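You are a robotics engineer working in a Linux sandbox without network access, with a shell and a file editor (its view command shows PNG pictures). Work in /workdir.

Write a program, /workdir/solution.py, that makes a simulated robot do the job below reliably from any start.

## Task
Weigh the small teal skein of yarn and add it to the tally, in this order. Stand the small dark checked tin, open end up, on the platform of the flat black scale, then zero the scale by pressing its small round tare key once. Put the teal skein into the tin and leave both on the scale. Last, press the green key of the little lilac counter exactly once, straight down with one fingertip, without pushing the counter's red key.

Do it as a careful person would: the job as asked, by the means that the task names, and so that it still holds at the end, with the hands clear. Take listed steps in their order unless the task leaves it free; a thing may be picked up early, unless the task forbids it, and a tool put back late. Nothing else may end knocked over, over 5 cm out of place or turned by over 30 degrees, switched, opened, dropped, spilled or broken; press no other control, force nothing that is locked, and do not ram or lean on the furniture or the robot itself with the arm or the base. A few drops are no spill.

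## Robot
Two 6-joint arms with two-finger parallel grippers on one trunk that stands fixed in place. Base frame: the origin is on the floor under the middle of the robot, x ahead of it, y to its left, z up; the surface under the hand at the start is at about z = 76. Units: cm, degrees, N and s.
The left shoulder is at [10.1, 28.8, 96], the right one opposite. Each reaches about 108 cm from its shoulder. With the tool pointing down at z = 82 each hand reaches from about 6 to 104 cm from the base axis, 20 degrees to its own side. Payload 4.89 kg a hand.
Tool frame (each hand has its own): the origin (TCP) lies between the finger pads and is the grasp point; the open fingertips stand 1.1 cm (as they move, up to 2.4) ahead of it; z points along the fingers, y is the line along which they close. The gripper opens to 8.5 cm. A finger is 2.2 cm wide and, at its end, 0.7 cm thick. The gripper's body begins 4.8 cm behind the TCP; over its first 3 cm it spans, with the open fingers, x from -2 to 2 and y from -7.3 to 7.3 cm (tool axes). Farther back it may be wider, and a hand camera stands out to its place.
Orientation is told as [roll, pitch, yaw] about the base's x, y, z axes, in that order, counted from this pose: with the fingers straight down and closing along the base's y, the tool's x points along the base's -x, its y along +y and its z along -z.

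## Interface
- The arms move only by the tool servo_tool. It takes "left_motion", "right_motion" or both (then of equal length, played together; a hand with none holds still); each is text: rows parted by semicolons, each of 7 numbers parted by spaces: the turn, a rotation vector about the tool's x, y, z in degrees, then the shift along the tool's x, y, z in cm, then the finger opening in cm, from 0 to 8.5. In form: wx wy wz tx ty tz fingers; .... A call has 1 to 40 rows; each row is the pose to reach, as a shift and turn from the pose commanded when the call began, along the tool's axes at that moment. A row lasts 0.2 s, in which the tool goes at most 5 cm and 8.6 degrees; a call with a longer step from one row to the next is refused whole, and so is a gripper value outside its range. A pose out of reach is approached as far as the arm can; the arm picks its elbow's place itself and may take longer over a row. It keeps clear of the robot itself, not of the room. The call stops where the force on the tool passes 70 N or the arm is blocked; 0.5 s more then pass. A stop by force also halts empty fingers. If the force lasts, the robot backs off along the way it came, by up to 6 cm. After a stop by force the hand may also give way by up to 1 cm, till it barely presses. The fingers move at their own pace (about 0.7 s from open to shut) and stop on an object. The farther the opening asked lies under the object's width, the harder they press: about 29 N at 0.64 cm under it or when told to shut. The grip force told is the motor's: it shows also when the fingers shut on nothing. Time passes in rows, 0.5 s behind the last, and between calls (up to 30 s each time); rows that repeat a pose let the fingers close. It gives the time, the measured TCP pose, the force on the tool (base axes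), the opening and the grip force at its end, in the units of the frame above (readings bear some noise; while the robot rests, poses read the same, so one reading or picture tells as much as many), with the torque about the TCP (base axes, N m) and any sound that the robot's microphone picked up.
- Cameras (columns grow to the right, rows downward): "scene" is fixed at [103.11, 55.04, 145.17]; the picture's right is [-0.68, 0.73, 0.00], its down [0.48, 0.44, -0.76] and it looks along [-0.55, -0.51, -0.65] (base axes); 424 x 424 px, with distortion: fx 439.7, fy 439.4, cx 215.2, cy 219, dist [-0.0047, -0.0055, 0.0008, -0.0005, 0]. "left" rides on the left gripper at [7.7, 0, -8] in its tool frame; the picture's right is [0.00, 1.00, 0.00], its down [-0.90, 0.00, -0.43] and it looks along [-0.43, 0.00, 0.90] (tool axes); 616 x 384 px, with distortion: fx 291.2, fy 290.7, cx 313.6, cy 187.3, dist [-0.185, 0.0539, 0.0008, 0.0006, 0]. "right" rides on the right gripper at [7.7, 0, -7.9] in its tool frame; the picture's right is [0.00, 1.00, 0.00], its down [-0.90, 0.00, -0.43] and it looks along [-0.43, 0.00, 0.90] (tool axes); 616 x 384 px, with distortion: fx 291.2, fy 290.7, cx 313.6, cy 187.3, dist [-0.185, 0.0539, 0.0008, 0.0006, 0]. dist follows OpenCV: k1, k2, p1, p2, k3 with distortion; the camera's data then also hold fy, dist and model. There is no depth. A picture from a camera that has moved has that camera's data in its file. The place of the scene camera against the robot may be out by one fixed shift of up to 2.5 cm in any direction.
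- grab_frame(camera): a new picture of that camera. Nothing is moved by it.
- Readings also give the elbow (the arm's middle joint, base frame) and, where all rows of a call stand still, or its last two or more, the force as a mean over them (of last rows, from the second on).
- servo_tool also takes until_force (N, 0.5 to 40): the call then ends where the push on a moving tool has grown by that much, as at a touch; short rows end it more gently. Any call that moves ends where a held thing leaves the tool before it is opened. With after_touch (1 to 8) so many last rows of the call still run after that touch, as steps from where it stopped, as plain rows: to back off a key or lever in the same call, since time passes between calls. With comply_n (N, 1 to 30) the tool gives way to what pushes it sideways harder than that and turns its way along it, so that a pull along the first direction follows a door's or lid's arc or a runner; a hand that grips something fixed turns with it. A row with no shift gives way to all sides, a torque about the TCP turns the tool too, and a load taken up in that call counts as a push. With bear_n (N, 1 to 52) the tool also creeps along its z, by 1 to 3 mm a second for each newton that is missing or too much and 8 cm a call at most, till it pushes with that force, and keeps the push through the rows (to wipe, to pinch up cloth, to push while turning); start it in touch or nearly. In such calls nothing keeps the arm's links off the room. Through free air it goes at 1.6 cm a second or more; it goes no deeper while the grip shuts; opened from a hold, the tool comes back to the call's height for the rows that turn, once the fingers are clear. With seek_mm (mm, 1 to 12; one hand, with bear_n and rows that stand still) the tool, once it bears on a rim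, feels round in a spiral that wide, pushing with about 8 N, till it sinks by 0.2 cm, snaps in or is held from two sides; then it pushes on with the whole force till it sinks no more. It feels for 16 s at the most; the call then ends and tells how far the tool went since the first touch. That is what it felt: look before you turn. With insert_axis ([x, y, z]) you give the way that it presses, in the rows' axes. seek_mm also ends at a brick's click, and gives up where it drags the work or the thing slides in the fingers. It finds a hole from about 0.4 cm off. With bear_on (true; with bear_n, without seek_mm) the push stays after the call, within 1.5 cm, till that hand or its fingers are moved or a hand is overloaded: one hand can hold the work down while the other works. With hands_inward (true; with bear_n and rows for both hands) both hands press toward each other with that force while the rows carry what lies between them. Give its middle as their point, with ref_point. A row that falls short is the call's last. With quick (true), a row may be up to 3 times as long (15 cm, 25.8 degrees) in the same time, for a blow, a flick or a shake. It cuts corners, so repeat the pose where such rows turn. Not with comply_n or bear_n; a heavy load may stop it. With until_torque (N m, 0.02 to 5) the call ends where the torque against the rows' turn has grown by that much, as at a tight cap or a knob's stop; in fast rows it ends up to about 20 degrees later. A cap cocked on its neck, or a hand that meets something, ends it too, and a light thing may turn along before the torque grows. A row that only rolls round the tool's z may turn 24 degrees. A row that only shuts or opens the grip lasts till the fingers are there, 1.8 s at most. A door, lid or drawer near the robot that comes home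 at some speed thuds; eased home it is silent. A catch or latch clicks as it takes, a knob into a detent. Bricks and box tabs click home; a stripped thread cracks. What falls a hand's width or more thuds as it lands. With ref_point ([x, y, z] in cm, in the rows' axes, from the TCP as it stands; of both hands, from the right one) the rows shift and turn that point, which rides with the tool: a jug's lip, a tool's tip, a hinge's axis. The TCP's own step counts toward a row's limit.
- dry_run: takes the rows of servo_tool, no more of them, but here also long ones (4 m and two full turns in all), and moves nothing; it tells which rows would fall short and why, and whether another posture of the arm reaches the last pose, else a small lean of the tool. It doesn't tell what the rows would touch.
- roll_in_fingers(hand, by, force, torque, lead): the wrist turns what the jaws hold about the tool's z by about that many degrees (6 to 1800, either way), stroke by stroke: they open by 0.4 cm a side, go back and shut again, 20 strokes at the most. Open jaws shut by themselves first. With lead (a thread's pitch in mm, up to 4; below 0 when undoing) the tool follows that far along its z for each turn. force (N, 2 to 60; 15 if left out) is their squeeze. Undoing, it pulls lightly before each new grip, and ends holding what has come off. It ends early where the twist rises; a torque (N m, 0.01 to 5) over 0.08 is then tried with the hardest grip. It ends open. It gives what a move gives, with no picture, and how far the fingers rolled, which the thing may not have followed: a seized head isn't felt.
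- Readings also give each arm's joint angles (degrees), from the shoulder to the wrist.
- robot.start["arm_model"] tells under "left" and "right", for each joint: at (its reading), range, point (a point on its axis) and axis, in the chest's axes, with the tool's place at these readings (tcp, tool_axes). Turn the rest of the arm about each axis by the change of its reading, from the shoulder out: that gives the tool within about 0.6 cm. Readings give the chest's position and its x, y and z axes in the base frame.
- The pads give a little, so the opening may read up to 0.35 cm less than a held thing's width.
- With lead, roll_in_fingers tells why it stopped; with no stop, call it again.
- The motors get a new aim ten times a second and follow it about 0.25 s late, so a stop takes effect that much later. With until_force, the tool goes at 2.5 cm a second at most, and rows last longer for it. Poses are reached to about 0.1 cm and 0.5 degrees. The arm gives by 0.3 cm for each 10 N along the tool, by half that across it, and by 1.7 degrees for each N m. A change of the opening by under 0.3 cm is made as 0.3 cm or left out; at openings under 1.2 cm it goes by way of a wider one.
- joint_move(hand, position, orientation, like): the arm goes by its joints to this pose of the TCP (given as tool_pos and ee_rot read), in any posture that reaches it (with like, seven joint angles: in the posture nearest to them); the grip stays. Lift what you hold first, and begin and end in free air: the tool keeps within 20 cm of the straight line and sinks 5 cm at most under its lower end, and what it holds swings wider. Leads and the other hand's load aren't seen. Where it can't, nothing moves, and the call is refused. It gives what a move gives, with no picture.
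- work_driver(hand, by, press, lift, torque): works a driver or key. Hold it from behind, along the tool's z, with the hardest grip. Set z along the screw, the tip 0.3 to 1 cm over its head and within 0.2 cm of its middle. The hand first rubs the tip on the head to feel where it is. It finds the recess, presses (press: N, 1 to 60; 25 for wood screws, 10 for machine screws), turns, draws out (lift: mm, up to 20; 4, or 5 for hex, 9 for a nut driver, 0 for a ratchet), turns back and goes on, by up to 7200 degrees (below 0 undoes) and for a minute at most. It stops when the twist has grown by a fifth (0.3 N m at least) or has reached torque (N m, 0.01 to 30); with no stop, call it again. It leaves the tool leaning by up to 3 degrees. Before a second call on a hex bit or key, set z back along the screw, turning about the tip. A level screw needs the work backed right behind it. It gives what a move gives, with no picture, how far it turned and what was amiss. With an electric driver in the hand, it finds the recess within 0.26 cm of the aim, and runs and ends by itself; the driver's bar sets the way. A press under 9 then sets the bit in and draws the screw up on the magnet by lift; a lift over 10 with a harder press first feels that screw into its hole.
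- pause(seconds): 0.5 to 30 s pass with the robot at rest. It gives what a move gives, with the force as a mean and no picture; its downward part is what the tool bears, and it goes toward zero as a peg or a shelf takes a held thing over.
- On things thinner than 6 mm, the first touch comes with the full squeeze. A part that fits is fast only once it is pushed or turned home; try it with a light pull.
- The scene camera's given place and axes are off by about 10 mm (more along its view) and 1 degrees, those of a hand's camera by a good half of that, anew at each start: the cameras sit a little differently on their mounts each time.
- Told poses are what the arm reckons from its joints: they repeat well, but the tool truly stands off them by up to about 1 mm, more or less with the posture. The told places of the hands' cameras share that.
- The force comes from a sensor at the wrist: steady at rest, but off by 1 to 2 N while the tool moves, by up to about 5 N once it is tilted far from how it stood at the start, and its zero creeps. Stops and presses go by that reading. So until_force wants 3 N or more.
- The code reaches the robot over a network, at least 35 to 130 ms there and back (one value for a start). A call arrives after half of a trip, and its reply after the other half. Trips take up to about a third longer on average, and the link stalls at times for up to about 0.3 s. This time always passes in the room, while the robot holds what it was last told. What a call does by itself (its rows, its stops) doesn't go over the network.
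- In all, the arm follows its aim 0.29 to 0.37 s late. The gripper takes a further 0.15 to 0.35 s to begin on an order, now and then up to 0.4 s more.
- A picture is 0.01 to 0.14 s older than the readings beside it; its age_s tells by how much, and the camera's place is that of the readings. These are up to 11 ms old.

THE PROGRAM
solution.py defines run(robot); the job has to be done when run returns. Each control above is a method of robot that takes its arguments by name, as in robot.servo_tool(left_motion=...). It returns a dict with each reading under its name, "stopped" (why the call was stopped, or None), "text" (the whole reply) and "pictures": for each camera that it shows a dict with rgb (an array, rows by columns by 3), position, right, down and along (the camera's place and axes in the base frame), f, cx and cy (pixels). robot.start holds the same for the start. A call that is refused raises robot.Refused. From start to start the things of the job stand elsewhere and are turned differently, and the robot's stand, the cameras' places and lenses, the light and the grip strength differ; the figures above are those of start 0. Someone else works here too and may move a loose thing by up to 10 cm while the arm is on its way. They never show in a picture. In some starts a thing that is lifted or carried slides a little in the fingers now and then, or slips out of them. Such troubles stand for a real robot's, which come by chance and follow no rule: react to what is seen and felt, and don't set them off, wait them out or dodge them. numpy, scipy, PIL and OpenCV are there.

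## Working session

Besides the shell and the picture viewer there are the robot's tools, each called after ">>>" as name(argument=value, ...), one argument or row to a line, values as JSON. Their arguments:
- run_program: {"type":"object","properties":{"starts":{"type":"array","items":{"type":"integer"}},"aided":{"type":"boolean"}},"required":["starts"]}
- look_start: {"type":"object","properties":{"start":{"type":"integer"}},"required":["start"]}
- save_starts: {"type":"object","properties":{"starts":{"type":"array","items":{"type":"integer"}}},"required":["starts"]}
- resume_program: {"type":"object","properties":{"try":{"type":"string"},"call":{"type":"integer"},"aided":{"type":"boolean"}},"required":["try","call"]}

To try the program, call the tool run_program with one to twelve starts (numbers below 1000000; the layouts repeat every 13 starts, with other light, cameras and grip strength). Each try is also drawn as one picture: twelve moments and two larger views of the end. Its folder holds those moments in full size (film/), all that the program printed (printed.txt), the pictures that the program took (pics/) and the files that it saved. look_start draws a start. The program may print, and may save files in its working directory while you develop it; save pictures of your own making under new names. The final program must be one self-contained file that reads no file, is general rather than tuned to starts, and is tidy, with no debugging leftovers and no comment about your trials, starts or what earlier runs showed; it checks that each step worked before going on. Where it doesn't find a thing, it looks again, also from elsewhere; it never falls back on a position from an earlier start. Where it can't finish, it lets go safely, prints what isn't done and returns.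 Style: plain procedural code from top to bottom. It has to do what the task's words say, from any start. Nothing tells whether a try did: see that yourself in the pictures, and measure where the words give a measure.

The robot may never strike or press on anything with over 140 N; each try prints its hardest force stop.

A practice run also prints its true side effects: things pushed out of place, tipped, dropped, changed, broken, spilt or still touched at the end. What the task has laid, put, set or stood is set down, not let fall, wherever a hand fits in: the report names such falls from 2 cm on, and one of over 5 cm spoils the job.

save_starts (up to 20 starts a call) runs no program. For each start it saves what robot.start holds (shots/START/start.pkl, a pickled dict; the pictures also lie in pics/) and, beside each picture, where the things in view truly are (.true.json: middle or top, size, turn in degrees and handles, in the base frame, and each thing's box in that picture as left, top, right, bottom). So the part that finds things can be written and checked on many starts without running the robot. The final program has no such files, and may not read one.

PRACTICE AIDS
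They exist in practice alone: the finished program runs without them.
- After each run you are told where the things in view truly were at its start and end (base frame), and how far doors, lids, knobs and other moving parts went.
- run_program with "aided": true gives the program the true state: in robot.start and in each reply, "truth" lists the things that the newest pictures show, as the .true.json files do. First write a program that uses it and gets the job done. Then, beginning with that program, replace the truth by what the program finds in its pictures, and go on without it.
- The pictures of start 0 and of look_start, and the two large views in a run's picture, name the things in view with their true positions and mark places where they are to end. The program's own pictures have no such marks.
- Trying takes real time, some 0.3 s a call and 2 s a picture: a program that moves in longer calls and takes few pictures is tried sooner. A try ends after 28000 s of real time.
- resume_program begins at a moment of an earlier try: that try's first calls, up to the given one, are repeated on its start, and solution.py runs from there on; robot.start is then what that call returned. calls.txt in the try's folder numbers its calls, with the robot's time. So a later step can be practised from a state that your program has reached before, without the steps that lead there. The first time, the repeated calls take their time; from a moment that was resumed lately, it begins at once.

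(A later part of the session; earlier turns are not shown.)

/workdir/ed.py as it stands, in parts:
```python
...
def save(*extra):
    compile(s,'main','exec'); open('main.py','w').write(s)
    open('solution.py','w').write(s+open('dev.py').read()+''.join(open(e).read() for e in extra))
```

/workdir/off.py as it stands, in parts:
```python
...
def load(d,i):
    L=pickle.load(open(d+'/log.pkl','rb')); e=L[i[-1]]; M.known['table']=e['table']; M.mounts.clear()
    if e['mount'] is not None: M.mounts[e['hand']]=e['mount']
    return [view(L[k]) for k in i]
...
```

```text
truly, at the end (base frame, cm): pin tin middle [71.8, -1.1, 80.0], turned -82.0 degrees; yarn scale pan top [71.8, -1.1, 77.8], turned -90.0 degrees; yarn scale tare button middle [61.4, -6.6, 77.9], slid to -0.0 (shut 0.0, open 0.2); mini skein middle [71.8, -1.0, 81.6], turned 79.0 degrees; pin tin top [71.8, -1.1, 78.2], turned -82.0 degrees; count key middle [67.2, 32.7, 78.6], slid to -0.0 (shut 0.0, open 0.3); zero key middle [67.2, 28.9, 78.6], slid to -0.0 (shut 0.0, open 0.3); knitting mill crank middle [58.0, 45.8, 93.7], turned to 0.0 degrees (shut 0.0, open 360.0); row counter middle [68.3, 30.9, 77.1], turned -90.0 degrees; yarn ball middle [52.0, 40.0, 79.9], turned -145.0 degrees; crochet hook middle [70.3, 18.9, 76.5], turned -80.0 degrees; needle ring middle [58.0, 62.0, 100.0], turned to 0.0 degrees (shut 0.0, open 360.0); ball winder crank middle [44.4, -36.0, 83.2], turned to 0.0 degrees (shut 0.0, open 360.0); back shaft knob middle [86.8, 61.6, 90.6], slid to -0.0 (shut 0.0, open 3.5); front shaft knob middle [90.2, 60.2, 90.6], slid to -0.0 (shut 0.0, open 3.5); winder core middle [50.5, -25.5, 79.2], turned to 0.0 degrees (shut 0.0, open 360.0)
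truly, parts that move: yarn scale tare button slides from 0 (shut) to 2 (open) mm: -0 at the start, -0 to 2 on the way, -0 at the end; count key slides from 0 (shut) to 3 (open) mm: -0 at the start, -0 to 3 on the way, -0 at the end; zero key slides from 0 (shut) to 3 (open) mm: -0 at the start, -0 to -0 on the way, -0 at the end; knitting mill crank turns from 0 (shut) to 360 (open) degrees: 0 at the start, 0 to 0 on the way, 0 at the end; needle ring turns from 0 (shut) to 360 (open) degrees: 0 at the start, 0 to 0 on the way, 0 at the end; back shaft knob slides from 0 (shut) to 35 (open) mm: -0 at the start, -0 to -0 on the way, -0 at the end; winder core turns from 0 (shut) to 360 (open) degrees: 0 at the start, 0 to 0 on the way, 0 at the end; front shaft knob slides from 0 (shut) to 35 (open) mm: -0 at the start, -0 to -0 on the way, -0 at the end
Done: the skein is weighed in the tin and counted.

start 2005: the program ran to its end; ended at 272 s after 236 calls; force stops 0; side effects: none; picture: runs/012_start2005/film.png
truly, at the start (base frame, cm): pin tin middle [44.3, 17.7, 78.2], turned -73.0 degrees; yarn scale pan top [66.8, -5.9, 77.8], turned -90.0 degrees; yarn scale tare button middle [56.4, -11.4, 77.9], slid to -0.0 (shut 0.0, open 0.2); mini skein middle [42.9, 4.6, 77.6], turned 8.0 degrees; pin tin top [44.3, 17.7, 76.4], turned -73.0 degrees; count key middle [62.2, 27.9, 78.6], slid to -0.0 (shut 0.0, open 0.3); zero key middle [62.2, 24.1, 78.6], slid to -0.0 (shut 0.0, open 0.3); knitting mill crank middle [53.0, 40.8, 93.7], turned to 0.0 degrees (shut 0.0, open 360.0); needle ring middle [53.0, 57.0, 100.0], turned to 0.0 degrees (shut 0.0, open 360.0); yarn ball middle [47.0, 35.0, 79.9], turned -145.0 degrees; row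 counter middle [63.3, 26.1, 77.1], turned -90.0 degrees; yarn scale middle [65.0, -5.9, 76.9], turned -90.0 degrees; crochet hook middle [65.3, 14.1, 76.5], turned -80.0 degrees; back shaft knob middle [81.8, 56.8, 90.6], slid to -0.0 (shut 0.0, open 3.5); front shaft knob middle [85.2, 55.4, 90.6], slid to -0.0 (shut 0.0, open 3.5); winder core middle [45.5, -30.5, 79.2], turned to 0.0 degrees (shut 0.0, open 360.0)
truly, at the end (base frame, cm): pin tin middle [66.8, -5.8, 80.0], turned -77.0 degrees; yarn scale pan top [66.8, -5.9, 77.8], turned -90.0 degrees; yarn scale tare button middle [56.4, -11.4, 77.9], slid to -0.0 (shut 0.0, open 0.2); mini skein middle [66.7, -5.5, 81.6], turned 108.0 degrees; pin tin top [66.8, -5.8, 78.2], turned -77.0 degrees; count key middle [62.2, 27.9, 78.6], slid to -0.0 (shut 0.0, open 0.3); zero key middle [62.2, 24.1, 78.6], slid to -0.0 (shut 0.0, open 0.3); knitting mill crank middle [53.0, 40.8, 93.7], turned to 0.0 degrees (shut 0.0, open 360.0); row counter middle [63.3, 26.1, 77.1], turned -90.0 degrees; yarn ball middle [47.0, 35.0, 79.9], turned -145.0 degrees; crochet hook middle [65.3, 14.1, 76.5], turned -80.0 degrees; ball winder crank middle [39.4, -41.0, 83.2], turned to 0.0 degrees (shut 0.0, open 360.0); back shaft knob middle [81.8, 56.8, 90.6], slid to -0.0 (shut 0.0, open 3.5); winder core middle [45.5, -30.5, 79.2], turned to 0.0 degrees (shut 0.0, open 360.0); front shaft knob middle [85.2, 55.4, 90.6], slid to -0.0 (shut 0.0, open 3.5); yarn scale middle [65.0, -5.9, 76.9], turned -90.0 degrees
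truly, parts that move: yarn scale tare button slides from 0 (shut) to 2 (open) mm: -0 at the start, -0 to 2 on the way, -0 at the end; count key slides from 0 (shut) to 3 (open) mm: -0 at the start, -0 to 3 on the way, -0 at the end; zero key slides from 0 (shut) to 3 (open) mm: -0 at the start, -0 to -0 on the way, -0 at the end; knitting mill crank turns from 0 (shut) to 360 (open) degrees: 0 at the start, 0 to 0 on the way, 0 at the end; needle ring turns from 0 (shut) to 360 (open) degrees: 0 at the start, 0 to 0 on the way, 0 at the end; back shaft knob slides from 0 (shut) to 35 (open) mm: -0 at the start, -0 to -0 on the way, -0 at the end; front shaft knob slides from 0 (shut) to 35 (open) mm: -0 at the start, -0 to -0 on the way, -0 at the end; winder core turns from 0 (shut) to 360 (open) degrees: 0 at the start, 0 to 0 on the way, 0 at the end
Done: the skein is weighed in the tin and counted.

start 2006: the program ran to its end; ended at 264 s after 222 calls; force stops 0; side effects: none; picture: runs/012_start2006/film.png
truly, at the start (base frame, cm): pin tin middle [61.5, 21.9, 78.2], turned 80.0 degrees; yarn scale pan top [76.8, 0.1, 77.8], turned -90.0 degrees; yarn scale tare button middle [66.4, -5.4, 77.9], slid to -0.0 (shut 0.0, open 0.2); mini skein middle [51.2, 14.4, 77.6], turned -122.0 degrees; pin tin top [61.5, 21.9, 76.4], turned 80.0 degrees; count key middle [72.2, 33.9, 78.6], slid to -0.0 (shut 0.0, open 0.3); zero key middle [72.2, 30.1, 78.6], slid to -0.0 (shut 0.0, open 0.3); knitting mill crank middle [63.0, 45.9, 93.7], turned to 0.0 degrees (shut 0.0, open 360.0); yarn guide middle [48.7, 59.2, 96.4], slid to -0.0 (shut 0.0, open 1.2); yarn ball middle [57.0, 40.0, 79.9], turned -145.0 degrees; needle ring middle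 [63.0, 62.0, 100.0], turned to 0.0 degrees (shut 0.0, open 360.0); winder core middle [55.5, -25.5, 79.2], turned to 0.0 degrees (shut 0.0, open 360.0); row counter middle [73.2, 32.1, 77.1], turned -90.0 degrees; ball winder crank middle [49.4, -36.0, 83.2], turned to 0.0 degrees (shut 0.0, open 360.0); yarn scale middle [75.0, 0.1, 76.9], turned -90.0 degrees; crochet hook middle [75.3, 20.2, 76.5], turned -80.0 degrees
truly, at the end (base frame, cm): pin tin middle [76.8, 0.0, 80.0], turned 80.0 degrees; yarn scale pan top [76.8, 0.1, 77.8], turned -90.0 degrees; yarn scale tare button middle [66.4, -5.4, 77.9], slid to -0.0 (shut 0.0, open 0.2); mini skein middle [76.7, -0.2, 81.6], turned 65.0 degrees; pin tin top [76.8, 0.0, 78.2], turned 80.0 degrees; count key middle [72.2, 33.9, 78.6], slid to -0.0 (shut 0.0, open 0.3); zero key middle [72.2, 30.1, 78.6], slid to -0.0 (shut 0.0, open 0.3); knitting mill crank middle [63.0, 45.9, 93.7], turned to 0.0 degrees (shut 0.0, open 360.0); row counter middle [73.2, 32.1, 77.1], turned -90.0 degrees; yarn ball middle [57.0, 40.0, 79.9], turned -145.0 degrees; crochet hook middle [75.3, 20.2, 76.5], turned -80.0 degrees; needle ring middle [63.0, 62.0, 100.0], turned to 0.0 degrees (shut 0.0, open 360.0); ball winder crank middle [49.4, -36.0, 83.2], turned to 0.0 degrees (shut 0.0, open 360.0); back shaft knob middle [91.8, 62.8, 90.6], slid to -0.0 (shut 0.0, open 3.5); front shaft knob middle [95.2, 61.4, 90.6], slid to -0.0 (shut 0.0, open 3.5); winder core middle [55.5, -25.5, 79.2], turned to 0.0 degrees (shut 0.0, open 360.0)
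truly, parts that move: yarn scale tare button slides from 0 (shut) to 2 (open) mm: -0 at the start, -0 to 2 on the way, -0 at the end; count key slides from 0 (shut) to 3 (open) mm: -0 at the start, -0 to 3 on the way, -0 at the end; zero key slides from 0 (shut) to 3 (open) mm: -0 at the start, -0 to -0 on the way, -0 at the end; knitting mill crank turns from 0 (shut) to 360 (open) degrees: 0 at the start, 0 to 0 on the way, 0 at the end; yarn guide slides from 0 (shut) to 12 (open) mm: -0 at the start, -0 to -0 on the way, -0 at the end; needle ring turns from 0 (shut) to 360 (open) degrees: 0 at the start, 0 to 0 on the way, 0 at the end; winder core turns from 0 (shut) to 360 (open) degrees: 0 at the start, 0 to 0 on the way, 0 at the end; ball winder crank turns from 0 (shut) to 360 (open) degrees: 0 at the start, 0 to 0 on the way, 0 at the end
Done: the skein is weighed in the tin and counted.

start 2007: the program ran to its end; ended at 287 s after 233 calls; force stops 0; side effects: none; picture: runs/012_start2007/film.png
truly, at the start (base frame, cm): pin tin middle [48.5, 14.8, 78.2], turned -54.0 degrees; yarn scale pan top [71.8, -11.7, 77.8], turned -90.0 degrees; yarn scale tare button middle [61.4, -17.2, 77.9], slid to -0.0 (shut 0.0, open 0.2); mini skein middle [65.8, 1.1, 77.6], turned -167.0 degrees; pin tin top [48.5, 14.8, 76.4], turned -54.0 degrees; count key middle [67.2, 22.1, 78.6], slid to -0.0 (shut 0.0, open 0.3); zero key middle [67.2, 18.3, 78.6], slid to -0.0 (shut 0.0, open 0.3); knitting mill crank middle [58.0, 40.9, 93.7], turned to 0.0 degrees (shut 0.0, open 360.0); row counter middle [68.2, 20.3, 77.1], turned -90.0 degrees; yarn ball middle [52.0, 35.0, 79.9], turned -145.0 degrees; needle ring middle [58.0,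 57.0, 100.0], turned to 0.0 degrees (shut 0.0, open 360.0); back shaft knob middle [86.8, 51.0, 90.6], slid to -0.0 (shut 0.0, open 3.5); crochet hook middle [70.3, 8.4, 76.5], turned -80.0 degrees; winder core middle [50.5, -30.5, 79.2], turned to 0.0 degrees (shut 0.0, open 360.0); front shaft knob middle [90.2, 49.6, 90.6], slid to -0.0 (shut 0.0, open 3.5); yarn scale middle [70.0, -11.7, 76.9], turned -90.0 degrees
truly, at the end (base frame, cm): pin tin middle [71.9, -11.6, 80.0], turned -56.0 degrees; yarn scale pan top [71.8, -11.7, 77.8], turned -90.0 degrees; yarn scale tare button middle [61.4, -17.2, 77.9], slid to -0.0 (shut 0.0, open 0.2); mini skein middle [71.9, -11.6, 81.6], turned -26.0 degrees; pin tin top [71.9, -11.6, 78.2], turned -56.0 degrees; count key middle [67.2, 22.1, 78.6], slid to -0.0 (shut 0.0, open 0.3); zero key middle [67.2, 18.3, 78.6], slid to -0.0 (shut 0.0, open 0.3); knitting mill crank middle [58.0, 40.9, 93.7], turned to 0.0 degrees (shut 0.0, open 360.0); row counter middle [68.3, 20.3, 77.1], turned -90.0 degrees; crochet hook middle [70.3, 8.4, 76.5], turned -80.0 degrees; yarn ball middle [52.0, 35.0, 79.9], turned -145.0 degrees; ball winder crank middle [44.4, -41.0, 83.2], turned to 0.0 degrees (shut 0.0, open 360.0); needle ring middle [58.0, 57.0, 100.0], turned to 0.0 degrees (shut 0.0, open 360.0); back shaft knob middle [86.8, 51.0, 90.6], slid to -0.0 (shut 0.0, open 3.5); front shaft knob middle [90.2, 49.6, 90.6], slid to -0.0 (shut 0.0, open 3.5); winder core middle [50.5, -30.5, 79.2], turned to 0.0 degrees (shut 0.0, open 360.0)
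truly, parts that move: yarn scale tare button slides from 0 (shut) to 2 (open) mm: -0 at the start, -0 to 2 on the way, -0 at the end; count key slides from 0 (shut) to 3 (open) mm: -0 at the start, -0 to 3 on the way, -0 at the end; zero key slides from 0 (shut) to 3 (open) mm: -0 at the start, -0 to -0 on the way, -0 at the end; knitting mill crank turns from 0 (shut) to 360 (open) degrees: 0 at the start, 0 to 0 on the way, 0 at the end; needle ring turns from 0 (shut) to 360 (open) degrees: 0 at the start, 0 to 0 on the way, 0 at the end; back shaft knob slides from 0 (shut) to 35 (open) mm: -0 at the start, -0 to -0 on the way, -0 at the end; winder core turns from 0 (shut) to 360 (open) degrees: 0 at the start, 0 to 0 on the way, 0 at the end; front shaft knob slides from 0 (shut) to 35 (open) mm: -0 at the start, -0 to -0 on the way, -0 at the end
Done: the skein is weighed in the tin and counted.

start 2008: the program ran to its end; ended at 271 s after 223 calls; force stops 0; side effects: none; picture: runs/012_start2008/film.png
truly, at the start (base frame, cm): pin tin middle [51.7, 13.7, 78.2], turned -33.0 degrees; yarn scale pan top [71.8, -6.0, 77.8], turned -90.0 degrees; yarn scale tare button middle [61.4, -11.5, 77.9], slid to -0.0 (shut 0.0, open 0.2); mini skein middle [50.0, -6.5, 77.6], turned 161.0 degrees; pin tin top [51.7, 13.7, 76.4], turned -33.0 degrees; count key middle [67.2, 27.8, 78.6], slid to -0.0 (shut 0.0, open 0.3); zero key middle [67.2, 24.0, 78.6], slid to -0.0 (shut 0.0, open 0.3); knitting mill crank middle [58.0, 40.8, 93.7], turned to 0.0 degrees (shut 0.0, open 360.0); needle ring middle [58.0, 57.0, 100.0], turned to 0.0 degrees (shut 0.0, open 360.0); yarn ball middle [52.0, 35.0, 79.9], turned -145.0 degrees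; winder core middle [50.5, -30.5, 79.2], turned to 0.0 degrees (shut 0.0, open 360.0); row counter middle [68.3, 26.0, 77.1], turned -90.0 degrees; ball winder crank middle [44.4, -41.0, 83.2], turned to 0.0 degrees (shut 0.0, open 360.0); yarn scale middle [70.0, -6.0, 76.9], turned -90.0 degrees; carder crank middle [95.0, -22.9, 87.0], turned to 0.0 degrees (shut 0.0, open 360.0); crochet hook middle [70.3, 14.0, 76.5], turned -80.0 degrees
truly, at the end (base frame, cm): pin tin middle [71.7, -6.0, 80.0], turned -33.0 degrees; yarn scale pan top [71.8, -6.0, 77.8], turned -90.0 degrees; yarn scale tare button middle [61.4, -11.5, 77.9], slid to -0.0 (shut 0.0, open 0.2); mini skein middle [71.7, -6.1, 81.6], turned -17.0 degrees; pin tin top [71.7, -6.0, 78.2], turned -33.0 degrees; count key middle [67.2, 27.8, 78.6], slid to -0.0 (shut 0.0, open 0.3); zero key middle [67.2, 24.0, 78.6], slid to -0.0 (shut 0.0, open 0.3); knitting mill crank middle [58.0, 40.8, 93.7], turned to 0.0 degrees (shut 0.0, open 360.0); row counter middle [68.2, 26.0, 77.1], turned -90.0 degrees; crochet hook middle [70.3, 14.0, 76.5], turned -80.0 degrees; yarn ball middle [52.0, 35.0, 79.9], turned -145.0 degrees; ball winder crank middle [44.4, -41.0, 83.2], turned to 0.0 degrees (shut 0.0, open 360.0); yarn scale middle [70.0, -6.0, 76.9], turned -90.0 degrees; winder core middle [50.5, -30.5, 79.2], turned to 0.0 degrees (shut 0.0, open 360.0); needle ring middle [58.0, 57.0, 100.0], turned to 0.0 degrees (shut 0.0, open 360.0); back shaft knob middle [86.8, 56.7, 90.6], slid to -0.0 (shut 0.0, open 3.5)
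truly, parts that move: yarn scale tare button slides from 0 (shut) to 2 (open) mm: -0 at the start, -0 to 2 on the way, -0 at the end; count key slides from 0 (shut) to 3 (open) mm: -0 at the start, -0 to 3 on the way, -0 at the end; zero key slides from 0 (shut) to 3 (open) mm: -0 at the start, -0 to -0 on the way, -0 at the end; knitting mill crank turns from 0 (shut) to 360 (open) degrees: 0 at the start, 0 to 0 on the way, 0 at the end; needle ring turns from 0 (shut) to 360 (open) degrees: 0 at the start, 0 to 0 on the way, 0 at the end; winder core turns from 0 (shut) to 360 (open) degrees: 0 at the start, 0 to 0 on the way, 0 at the end; ball winder crank turns from 0 (shut) to 360 (open) degrees: 0 at the start, 0 to 0 on the way, 0 at the end; carder crank turns from 0 (shut) to 360 (open) degrees: 0 at the start, 0 to 0 on the way, 0 at the end
Done: the skein is weighed in the tin and counted.

start 2009: the program ran to its end; ended at 295 s after 234 calls; force stops 0; side effects: none; picture: runs/012_start2009/film.png
truly, at the start (base frame, cm): pin tin middle [49.7, 19.0, 78.2], turned 153.0 degrees; yarn scale pan top [71.8, -4.7, 77.8], turned -90.0 degrees; yarn scale tare button middle [61.4, -10.2, 77.9], slid to -0.0 (shut 0.0, open 0.2); mini skein middle [74.4, 8.6, 77.6], turned 28.0 degrees; pin tin top [49.7, 19.0, 76.4], turned 153.0 degrees; count key middle [67.2, 29.1, 78.6], slid to -0.0 (shut 0.0, open 0.3); zero key middle [67.2, 25.3, 78.6], slid to -0.0 (shut 0.0, open 0.3); knitting mill crank middle [58.0, 40.8, 93.7], turned to 0.0 degrees (shut 0.0, open 360.0); yarn guide middle [43.7, 54.2, 96.4], slid to -0.0 (shut 0.0, open 1.2); needle ring middle [58.0, 57.0, 100.0], turned to 0.0 degrees (shut 0.0, open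 360.0); yarn ball middle [52.0, 35.0, 79.9], turned -145.0 degrees; row counter middle [68.3, 27.3, 77.1], turned -90.0 degrees; yarn scale middle [70.0, -4.7, 76.9], turned -90.0 degrees; winder core middle [50.5, -30.5, 79.2], turned to 0.0 degrees (shut 0.0, open 360.0); crochet hook middle [70.3, 15.3, 76.5], turned -80.0 degrees; ball winder crank middle [44.4, -41.0, 83.2], turned to 0.0 degrees (shut 0.0, open 360.0)
truly, at the end (base frame, cm): pin tin middle [71.8, -4.7, 80.0], turned 153.0 degrees; yarn scale pan top [71.8, -4.7, 77.8], turned -90.0 degrees; yarn scale tare button middle [61.4, -10.2, 77.9], slid to -0.0 (shut 0.0, open 0.2); mini skein middle [71.7, -4.3, 81.6], turned -84.0 degrees; pin tin top [71.8, -4.7, 78.2], turned 153.0 degrees; count key middle [67.2, 29.1, 78.6], slid to -0.0 (shut 0.0, open 0.3); zero key middle [67.2, 25.3, 78.6], slid to -0.0 (shut 0.0, open 0.3); knitting mill crank middle [58.0, 40.8, 93.7], turned to 0.0 degrees (shut 0.0, open 360.0); row counter middle [68.3, 27.3, 77.1], turned -90.0 degrees; yarn ball middle [52.0, 35.0, 79.9], turned -145.0 degrees; crochet hook middle [70.3, 15.3, 76.5], turned -80.0 degrees; ball winder crank middle [44.4, -41.0, 83.2], turned to 0.0 degrees (shut 0.0, open 360.0); back shaft knob middle [86.8, 58.0, 90.6], slid to -0.0 (shut 0.0, open 3.5); front shaft knob middle [90.2, 56.6, 90.6], slid to -0.0 (shut 0.0, open 3.5); winder core middle [50.5, -30.5, 79.2], turned to 0.0 degrees (shut 0.0, open 360.0); yarn scale middle [70.0, -4.7, 76.9], turned -90.0 degrees
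truly, parts that move: yarn scale tare button slides from 0 (shut) to 2 (open) mm: -0 at the start, -0 to 2 on the way, -0 at the end; count key slides from 0 (shut) to 3 (open) mm: -0 at the start, -0 to 2.6 on the way, -0 at the end; zero key slides from 0 (shut) to 3 (open) mm: -0 at the start, -0 to -0 on the way, -0 at the end; knitting mill crank turns from 0 (shut) to 360 (open) degrees: 0 at the start, 0 to 0 on the way, 0 at the end; yarn guide slides from 0 (shut) to 12 (open) mm: -0 at the start, -0 to -0 on the way, -0 at the end; needle ring turns from 0 (shut) to 360 (open) degrees: 0 at the start, 0 to 0 on the way, 0 at the end; winder core turns from 0 (shut) to 360 (open) degrees: 0 at the start, 0 to 0 on the way, 0 at the end; ball winder crank turns from 0 (shut) to 360 (open) degrees: 0 at the start, 0 to 0 on the way, 0 at the end
Done: the skein is weighed in the tin and counted.

start 2010: the program ran to its end; ended at 267 s after 224 calls; force stops 0; side effects: none; picture: runs/012_start2010/film.png
truly, at the start (base frame, cm): pin tin middle [47.1, 7.7, 78.2], turned 172.0 degrees; yarn scale pan top [71.8, -16.7, 77.8], turned -90.0 degrees; yarn scale tare button middle [61.4, -22.2, 77.9], slid to -0.0 (shut 0.0, open 0.2); mini skein middle [46.2, -8.0, 77.6], turned 156.0 degrees; pin tin top [47.1, 7.7, 76.4], turned 172.0 degrees; count key middle [67.2, 17.1, 78.6], slid to -0.0 (shut 0.0, open 0.3); zero key middle [67.2, 13.3, 78.6], slid to -0.0 (shut 0.0, open 0.3); knitting mill crank middle [58.0, 35.9, 93.7], turned to 0.0 degrees (shut 0.0, open 360.0); winder core middle [50.5, -35.5, 79.2], turned to 0.0 degrees (shut 0.0, open 360.0); ball winder crank middle [44.4, -46.0, 83.2], turned to 0.0 degrees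 (shut 0.0, open 360.0); yarn ball middle [52.0, 30.0, 79.9], turned -145.0 degrees; needle ring middle [58.0, 52.0, 100.0], turned to 0.0 degrees (shut 0.0, open 360.0); yarn scale middle [70.0, -16.7, 76.9], turned -90.0 degrees; row counter middle [68.2, 15.3, 77.1], turned -90.0 degrees; crochet hook middle [70.3, 3.4, 76.5], turned -80.0 degrees; back shaft knob middle [86.8, 46.0, 90.6], slid to -0.0 (shut 0.0, open 3.5)
truly, at the end (base frame, cm): pin tin middle [71.8, -16.7, 80.0], turned 174.0 degrees; yarn scale pan top [71.8, -16.7, 77.8], turned -90.0 degrees; yarn scale tare button middle [61.4, -22.2, 77.9], slid to -0.0 (shut 0.0, open 0.2); mini skein middle [71.7, -16.7, 81.6], turned -6.0 degrees; pin tin top [71.8, -16.7, 78.2], turned 174.0 degrees; count key middle [67.2, 17.1, 78.6], slid to -0.0 (shut 0.0, open 0.3); zero key middle [67.2, 13.3, 78.6], slid to -0.0 (shut 0.0, open 0.3); row counter middle [68.3, 15.3, 77.1], turned -90.0 degrees; crochet hook middle [70.3, 3.4, 76.5], turned -80.0 degrees; yarn ball middle [52.0, 30.0, 79.9], turned -145.0 degrees; ball winder crank middle [44.4, -46.0, 83.2], turned to 0.0 degrees (shut 0.0, open 360.0); back shaft knob middle [86.8, 46.0, 90.6], slid to -0.0 (shut 0.0, open 3.5); winder core middle [50.5, -35.5, 79.2], turned to 0.0 degrees (shut 0.0, open 360.0); front shaft knob middle [90.2, 44.6, 90.6], slid to -0.0 (shut 0.0, open 3.5); yarn scale middle [70.0, -16.7, 76.9], turned -90.0 degrees; loom beater middle [97.0, 45.3, 92.4], turned to 0.0 degrees (shut 0.0, open 32.0)
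truly, parts that move: yarn scale tare button slides from 0 (shut) to 2 (open) mm: -0 at the start, -0 to 2 on the way, -0 at the end; count key slides from 0 (shut) to 3 (open) mm: -0 at the start, -0 to 3 on the way, -0 at the end; zero key slides from 0 (shut) to 3 (open) mm: -0 at the start, -0 to -0 on the way, -0 at the end; knitting mill crank turns from 0 (shut) to 360 (open) degrees: 0 at the start, 0 to 0 on the way, 0 at the end; winder core turns from 0 (shut) to 360 (open) degrees: 0 at the start, 0 to 0 on the way, 0 at the end; ball winder crank turns from 0 (shut) to 360 (open) degrees: 0 at the start, 0 to 0 on the way, 0 at the end; needle ring turns from 0 (shut) to 360 (open) degrees: 0 at the start, 0 to 0 on the way, 0 at the end; back shaft knob slides from 0 (shut) to 35 (open) mm: -0 at the start, -0 to -0 on the way, -0 at the end
Done: the skein is weighed in the tin and counted.

start 2011: the program ran to its end; ended at 287 s after 221 calls; force stops 0; side effects: none; picture: runs/012_start2011/film.png
truly, at the start (base frame, cm): pin tin middle [56.7, 8.5, 78.2], turned 70.0 degrees; yarn scale pan top [71.8, -11.6, 77.8], turned -90.0 degrees; yarn scale tare button middle [61.4, -17.1, 77.9], slid to -0.0 (shut 0.0, open 0.2); mini skein middle [47.6, -6.9, 77.6], turned 88.0 degrees; pin tin top [56.7, 8.5, 76.4], turned 70.0 degrees; count key middle [67.2, 22.2, 78.6], slid to -0.0 (shut 0.0, open 0.3); zero key middle [67.2, 18.4, 78.6], slid to -0.0 (shut 0.0, open 0.3); knitting mill crank middle [58.0, 35.8, 93.7], turned to 0.0 degrees (shut 0.0, open 360.0); winder core middle [50.5, -35.5, 79.2], turned to 0.0 degrees (shut 0.0, open 360.0); yarn ball middle [52.0, 30.0, 79.9], turned -145.0 degrees; needle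 ring middle [58.0, 52.0, 100.0], turned to 0.0 degrees (shut 0.0, open 360.0); row counter middle [68.3, 20.4, 77.1], turned -90.0 degrees; ball winder crank middle [44.4, -46.0, 83.2], turned to 0.0 degrees (shut 0.0, open 360.0); crochet hook middle [70.3, 8.4, 76.5], turned -80.0 degrees; yarn scale middle [70.0, -11.6, 76.9], turned -90.0 degrees; carder crank middle [95.0, -27.9, 87.0], turned to 0.0 degrees (shut 0.0, open 360.0)
truly, at the end (base frame, cm): pin tin middle [71.8, -11.5, 80.0], turned 70.0 degrees; yarn scale pan top [71.8, -11.6, 77.8], turned -90.0 degrees; yarn scale tare button middle [61.4, -17.1, 77.9], slid to -0.0 (shut 0.0, open 0.2); mini skein middle [71.8, -11.8, 81.6], turned -102.0 degrees; pin tin top [71.8, -11.5, 78.2], turned 70.0 degrees; count key middle [67.2, 22.2, 78.6], slid to -0.0 (shut 0.0, open 0.3); zero key middle [67.2, 18.4, 78.6], slid to -0.0 (shut 0.0, open 0.3); knitting mill crank middle [58.0, 35.8, 93.7], turned to 0.0 degrees (shut 0.0, open 360.0); row counter middle [68.3, 20.4, 77.1], turned -90.0 degrees; yarn ball middle [52.0, 30.0, 79.9], turned -145.0 degrees; crochet hook middle [70.3, 8.4, 76.5], turned -80.0 degrees; needle ring middle [58.0, 52.0, 100.0], turned to 0.0 degrees (shut 0.0, open 360.0); ball winder crank middle [44.4, -46.0, 83.2], turned to 0.0 degrees (shut 0.0, open 360.0); back shaft knob middle [86.8, 51.1, 90.6], slid to -0.0 (shut 0.0, open 3.5); winder core middle [50.5, -35.5, 79.2], turned to 0.0 degrees (shut 0.0, open 360.0); front shaft knob middle [90.2, 49.7, 90.6], slid to -0.0 (shut 0.0, open 3.5)
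truly, parts that move: yarn scale tare button slides from 0 (shut) to 2 (open) mm: -0 at the start, -0 to 2 on the way, -0 at the end; count key slides from 0 (shut) to 3 (open) mm: -0 at the start, -0 to 3 on the way, -0 at the end; zero key slides from 0 (shut) to 3 (open) mm: -0 at the start, -0 to -0 on the way, -0 at the end; knitting mill crank turns from 0 (shut) to 360 (open) degrees: 0 at the start, 0 to 0 on the way, 0 at the end; winder core turns from 0 (shut) to 360 (open) degrees: 0 at the start, 0 to 0 on the way, 0 at the end; needle ring turns from 0 (shut) to 360 (open) degrees: 0 at the start, 0 to 0 on the way, 0 at the end; ball winder crank turns from 0 (shut) to 360 (open) degrees: 0 at the start, 0 to 0 on the way, 0 at the end; carder crank turns from 0 (shut) to 360 (open) degrees: 0 at the start, 0 to 0 on the way, 0 at the end
Done: the skein is weighed in the tin and counted.

start 2012: the program ran to its end; ended at 267 s after 220 calls; force stops 0; side effects: none; picture: runs/012_start2012/film.png
truly, at the start (base frame, cm): pin tin middle [50.7, 9.1, 78.2], turned -89.0 degrees; yarn scale pan top [76.8, -10.7, 77.8], turned -90.0 degrees; yarn scale tare button middle [66.4, -16.2, 77.9], slid to -0.0 (shut 0.0, open 0.2); mini skein middle [60.9, 13.4, 77.6], turned 68.0 degrees; pin tin top [50.7, 9.1, 76.4], turned -89.0 degrees; count key middle [72.2, 23.1, 78.6], slid to -0.0 (shut 0.0, open 0.3); zero key middle [72.2, 19.3, 78.6], slid to -0.0 (shut 0.0, open 0.3); knitting mill crank middle [63.0, 40.9, 93.7], turned to 0.0 degrees (shut 0.0, open 360.0); yarn ball middle [57.0, 35.0, 79.9], turned -145.0 degrees; row counter middle [73.2, 21.3, 77.1], turned -90.0 degrees; winder core middle [55.5,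 -30.5, 79.2], turned to 0.0 degrees (shut 0.0, open 360.0); ball winder crank middle [49.4, -41.0, 83.2], turned to 0.0 degrees (shut 0.0, open 360.0); crochet hook middle [75.3, 9.4, 76.5], turned -80.0 degrees; back shaft knob middle [91.8, 52.0, 90.6], slid to -0.0 (shut 0.0, open 3.5); front shaft knob middle [95.2, 50.6, 90.6], slid to -0.0 (shut 0.0, open 3.5); yarn scale middle [75.0, -10.7, 76.9], turned -90.0 degrees
truly, at the end (base frame, cm): pin tin middle [76.8, -10.7, 80.0], turned -90.0 degrees; yarn scale pan top [76.8, -10.7, 77.8], turned -90.0 degrees; yarn scale tare button middle [66.4, -16.2, 77.9], slid to -0.0 (shut 0.0, open 0.2); mini skein middle [76.8, -10.9, 81.6], turned -99.0 degrees; pin tin top [76.8, -10.7, 78.2], turned -90.0 degrees; count key middle [72.2, 23.1, 78.6], slid to -0.0 (shut 0.0, open 0.3); zero key middle [72.2, 19.3, 78.6], slid to -0.0 (shut 0.0, open 0.3); knitting mill crank middle [63.0, 40.9, 93.7], turned to 0.0 degrees (shut 0.0, open 360.0); row counter middle [73.2, 21.3, 77.1], turned -90.0 degrees; crochet hook middle [75.3, 9.4, 76.5], turned -80.0 degrees; yarn ball middle [57.0, 35.0, 79.9], turned -145.0 degrees; ball winder crank middle [49.4, -41.0, 83.2], turned to 0.0 degrees (shut 0.0, open 360.0); back shaft knob middle [91.8, 52.0, 90.6], slid to -0.0 (shut 0.0, open 3.5); front shaft knob middle [95.2, 50.6, 90.6], slid to -0.0 (shut 0.0, open 3.5); winder core middle [55.5, -30.5, 79.2], turned to 0.0 degrees (shut 0.0, open 360.0); yarn scale middle [75.0, -10.7, 76.9], turned -90.0 degrees
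truly, parts that move: yarn scale tare button slides from 0 (shut) to 2 (open) mm: -0 at the start, -0 to 1.7 on the way, -0 at the end; count key slides from 0 (shut) to 3 (open) mm: -0 at the start, -0 to 3 on the way, -0 at the end; zero key slides from 0 (shut) to 3 (open) mm: -0 at the start, -0 to -0 on the way, -0 at the end; knitting mill crank turns from 0 (shut) to 360 (open) degrees: 0 at the start, 0 to 0 on the way, 0 at the end; winder core turns from 0 (shut) to 360 (open) degrees: 0 at the start, 0 to 0 on the way, 0 at the end; ball winder crank turns from 0 (shut) to 360 (open) degrees: 0 at the start, 0 to 0 on the way, 0 at the end; back shaft knob slides from 0 (shut) to 35 (open) mm: -0 at the start, -0 to -0 on the way, -0 at the end; front shaft knob slides from 0 (shut) to 35 (open) mm: -0 at the start, -0 to -0 on the way, -0 at the end
Done: the skein is weighed in the tin and counted.
```

```bash
cd /workdir && ls runs/012_start2001; ls runs/012_start2001/pics | head -8; ls runs/012_start2001/pics | wc -l; sed -n '1,3p;100,102p' runs/012_start2001/calls.txt | cut -c1-260; cat runs/012_start2001/pics/$(ls runs/012_start2001/pics | grep json | tail -1) | head -c 900
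```

```text
calls.txt
film
film.png
pics
printed.txt
solution.py
000_left.json
000_left.png
000_right.json
000_right.png
000_scene.json
000_scene.png
006_right.json
006_right.png
118
1 1.3 s servo_tool
2 3.6 s servo_tool
3 5.6 s servo_tool
100 117.1 s servo_tool
101 118.6 s servo_tool
102 119.7 s pause
{"position": [59.71, 22.24, 101.94], "right": [-0.0017, 1.0, -0.0042], "down": [0.9044, 0.0033, 0.4268], "along": [0.4268, -0.0031, -0.9044], "f": 291.2, "cx": 313.6, "cy": 187.3, "fy": 290.7, "dist": [-0.185, 0.0539, 0.0008, 0.0006, 0], "model": "radial", "age_s": 0.04}
```

```bash
cd /workdir && cat > sheet.py <<'EOF'
# contact sheet of the displays in unaided tries
import sys,glob,json,numpy as np,cv2
from PIL import Image
def truth(n):
    T={}
    for f in glob.glob(f'shots/{n%13}/pics/*.true.json'):
        d=json.load(open(f))
        for t in (d if isinstance(d,list) else d.get('things',[])):
            if 'top' not in t: T[t['name']]=np.array(t['centre'])
    return T
def crop(f,mid,hx,hy):
    c=json.load(open(f)); A=np.array([c['right'],c['down'],c['along']]).T
    x=np.linspace(hx,-hx,56); y=np.linspace(hy,-hy,104)
    P=mid+np.stack([*np.meshgrid(x,y,indexing='ij'),np.zeros((56,104))],-1)
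    l=(P-c['position'])@A
    if l[...,2].min()<3 or np.linalg.norm(l[28,52])>31: return None
    a,b=l[...,0]/l[...,2],l[...,1]/l[...,2]; r=a*a+b*b; g=1+r*(c['dist'][0]+r*c['dist'][1])
    u,v=c['cx']+c['f']*a*g,c['cy']+c['fy']*b*g
    if u.min()<190 or u.max()>440 or v.min()<20 or v.max()>170: return None
    return cv2.remap(np.array(Image.open(f[:-4]+'png').convert('RGB')),u.astype('f4'),v.astype('f4'),cv2.INTER_CUBIC)
rows=[]
for d in sys.argv[1:]:
    n=int(d.split('start')[1]); T=truth(n)
    F=[f for f in sorted(glob.glob(d+'/pics/*.json')) if 'scene' not in f and 'true' not in f]
    s=[c for f in F if (c:=crop(f,T['yarn scale tare button']+[0,5.5,0],2,3.7)) is not None]
    k=[c for f in F if (c:=crop(f,(T['count key']+T['zero key'])/2+[3.05,0,-.4],1.4,2.6)) is not None]
    lab=np.zeros((56,70,3),'u1'); cv2.putText(lab,str(n),(4,34),0,.6,(255,255,255),1)
    z=np.zeros((56,104,3),'u1'); s=s[-9:]; k=k[-5:]; k=[k[0],k[-1]] if k else [z,z]
    rows.append(np.hstack([lab]+[z]*(9-len(s))+s+k))
Image.fromarray(np.vstack(rows)).save('v/sheet.png')
EOF
python3 sheet.py runs/012_*
```

```text
(no output)
```

View /workdir/v/sheet.png

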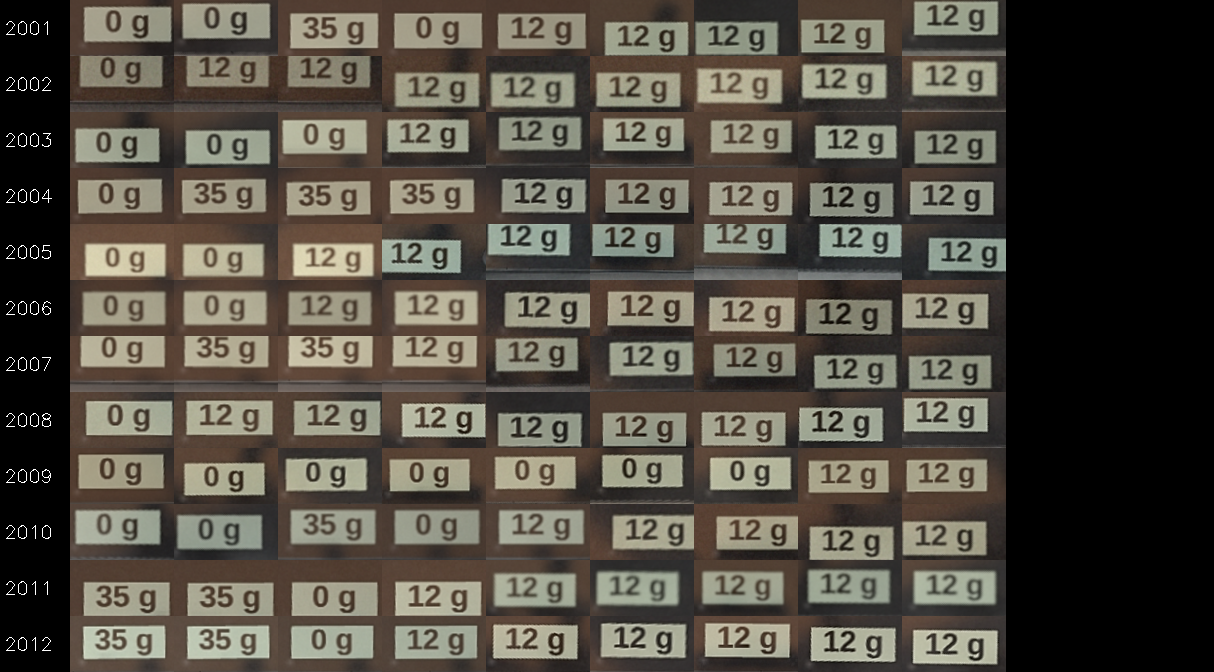

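```bash
cd /workdir && sed -i 's/v.max()>170/v.max()>(170 if hx>1.5 else 330)/; s/s=s\[-9:\]/s=s[-1:]/; s/(9-len(s))/(1-len(s))/' sheet.py && sed -i 's/^Image.fromarray.*/rows+=[rows[0]*0]*(-len(rows)%3); Image.fromarray(np.hstack([np.vstack(rows[i::3]) for i in range(3)])).save("v\/sheet.png")/' sheet.py && python3 sheet.py runs/012_*
```

```text
(no output)
```

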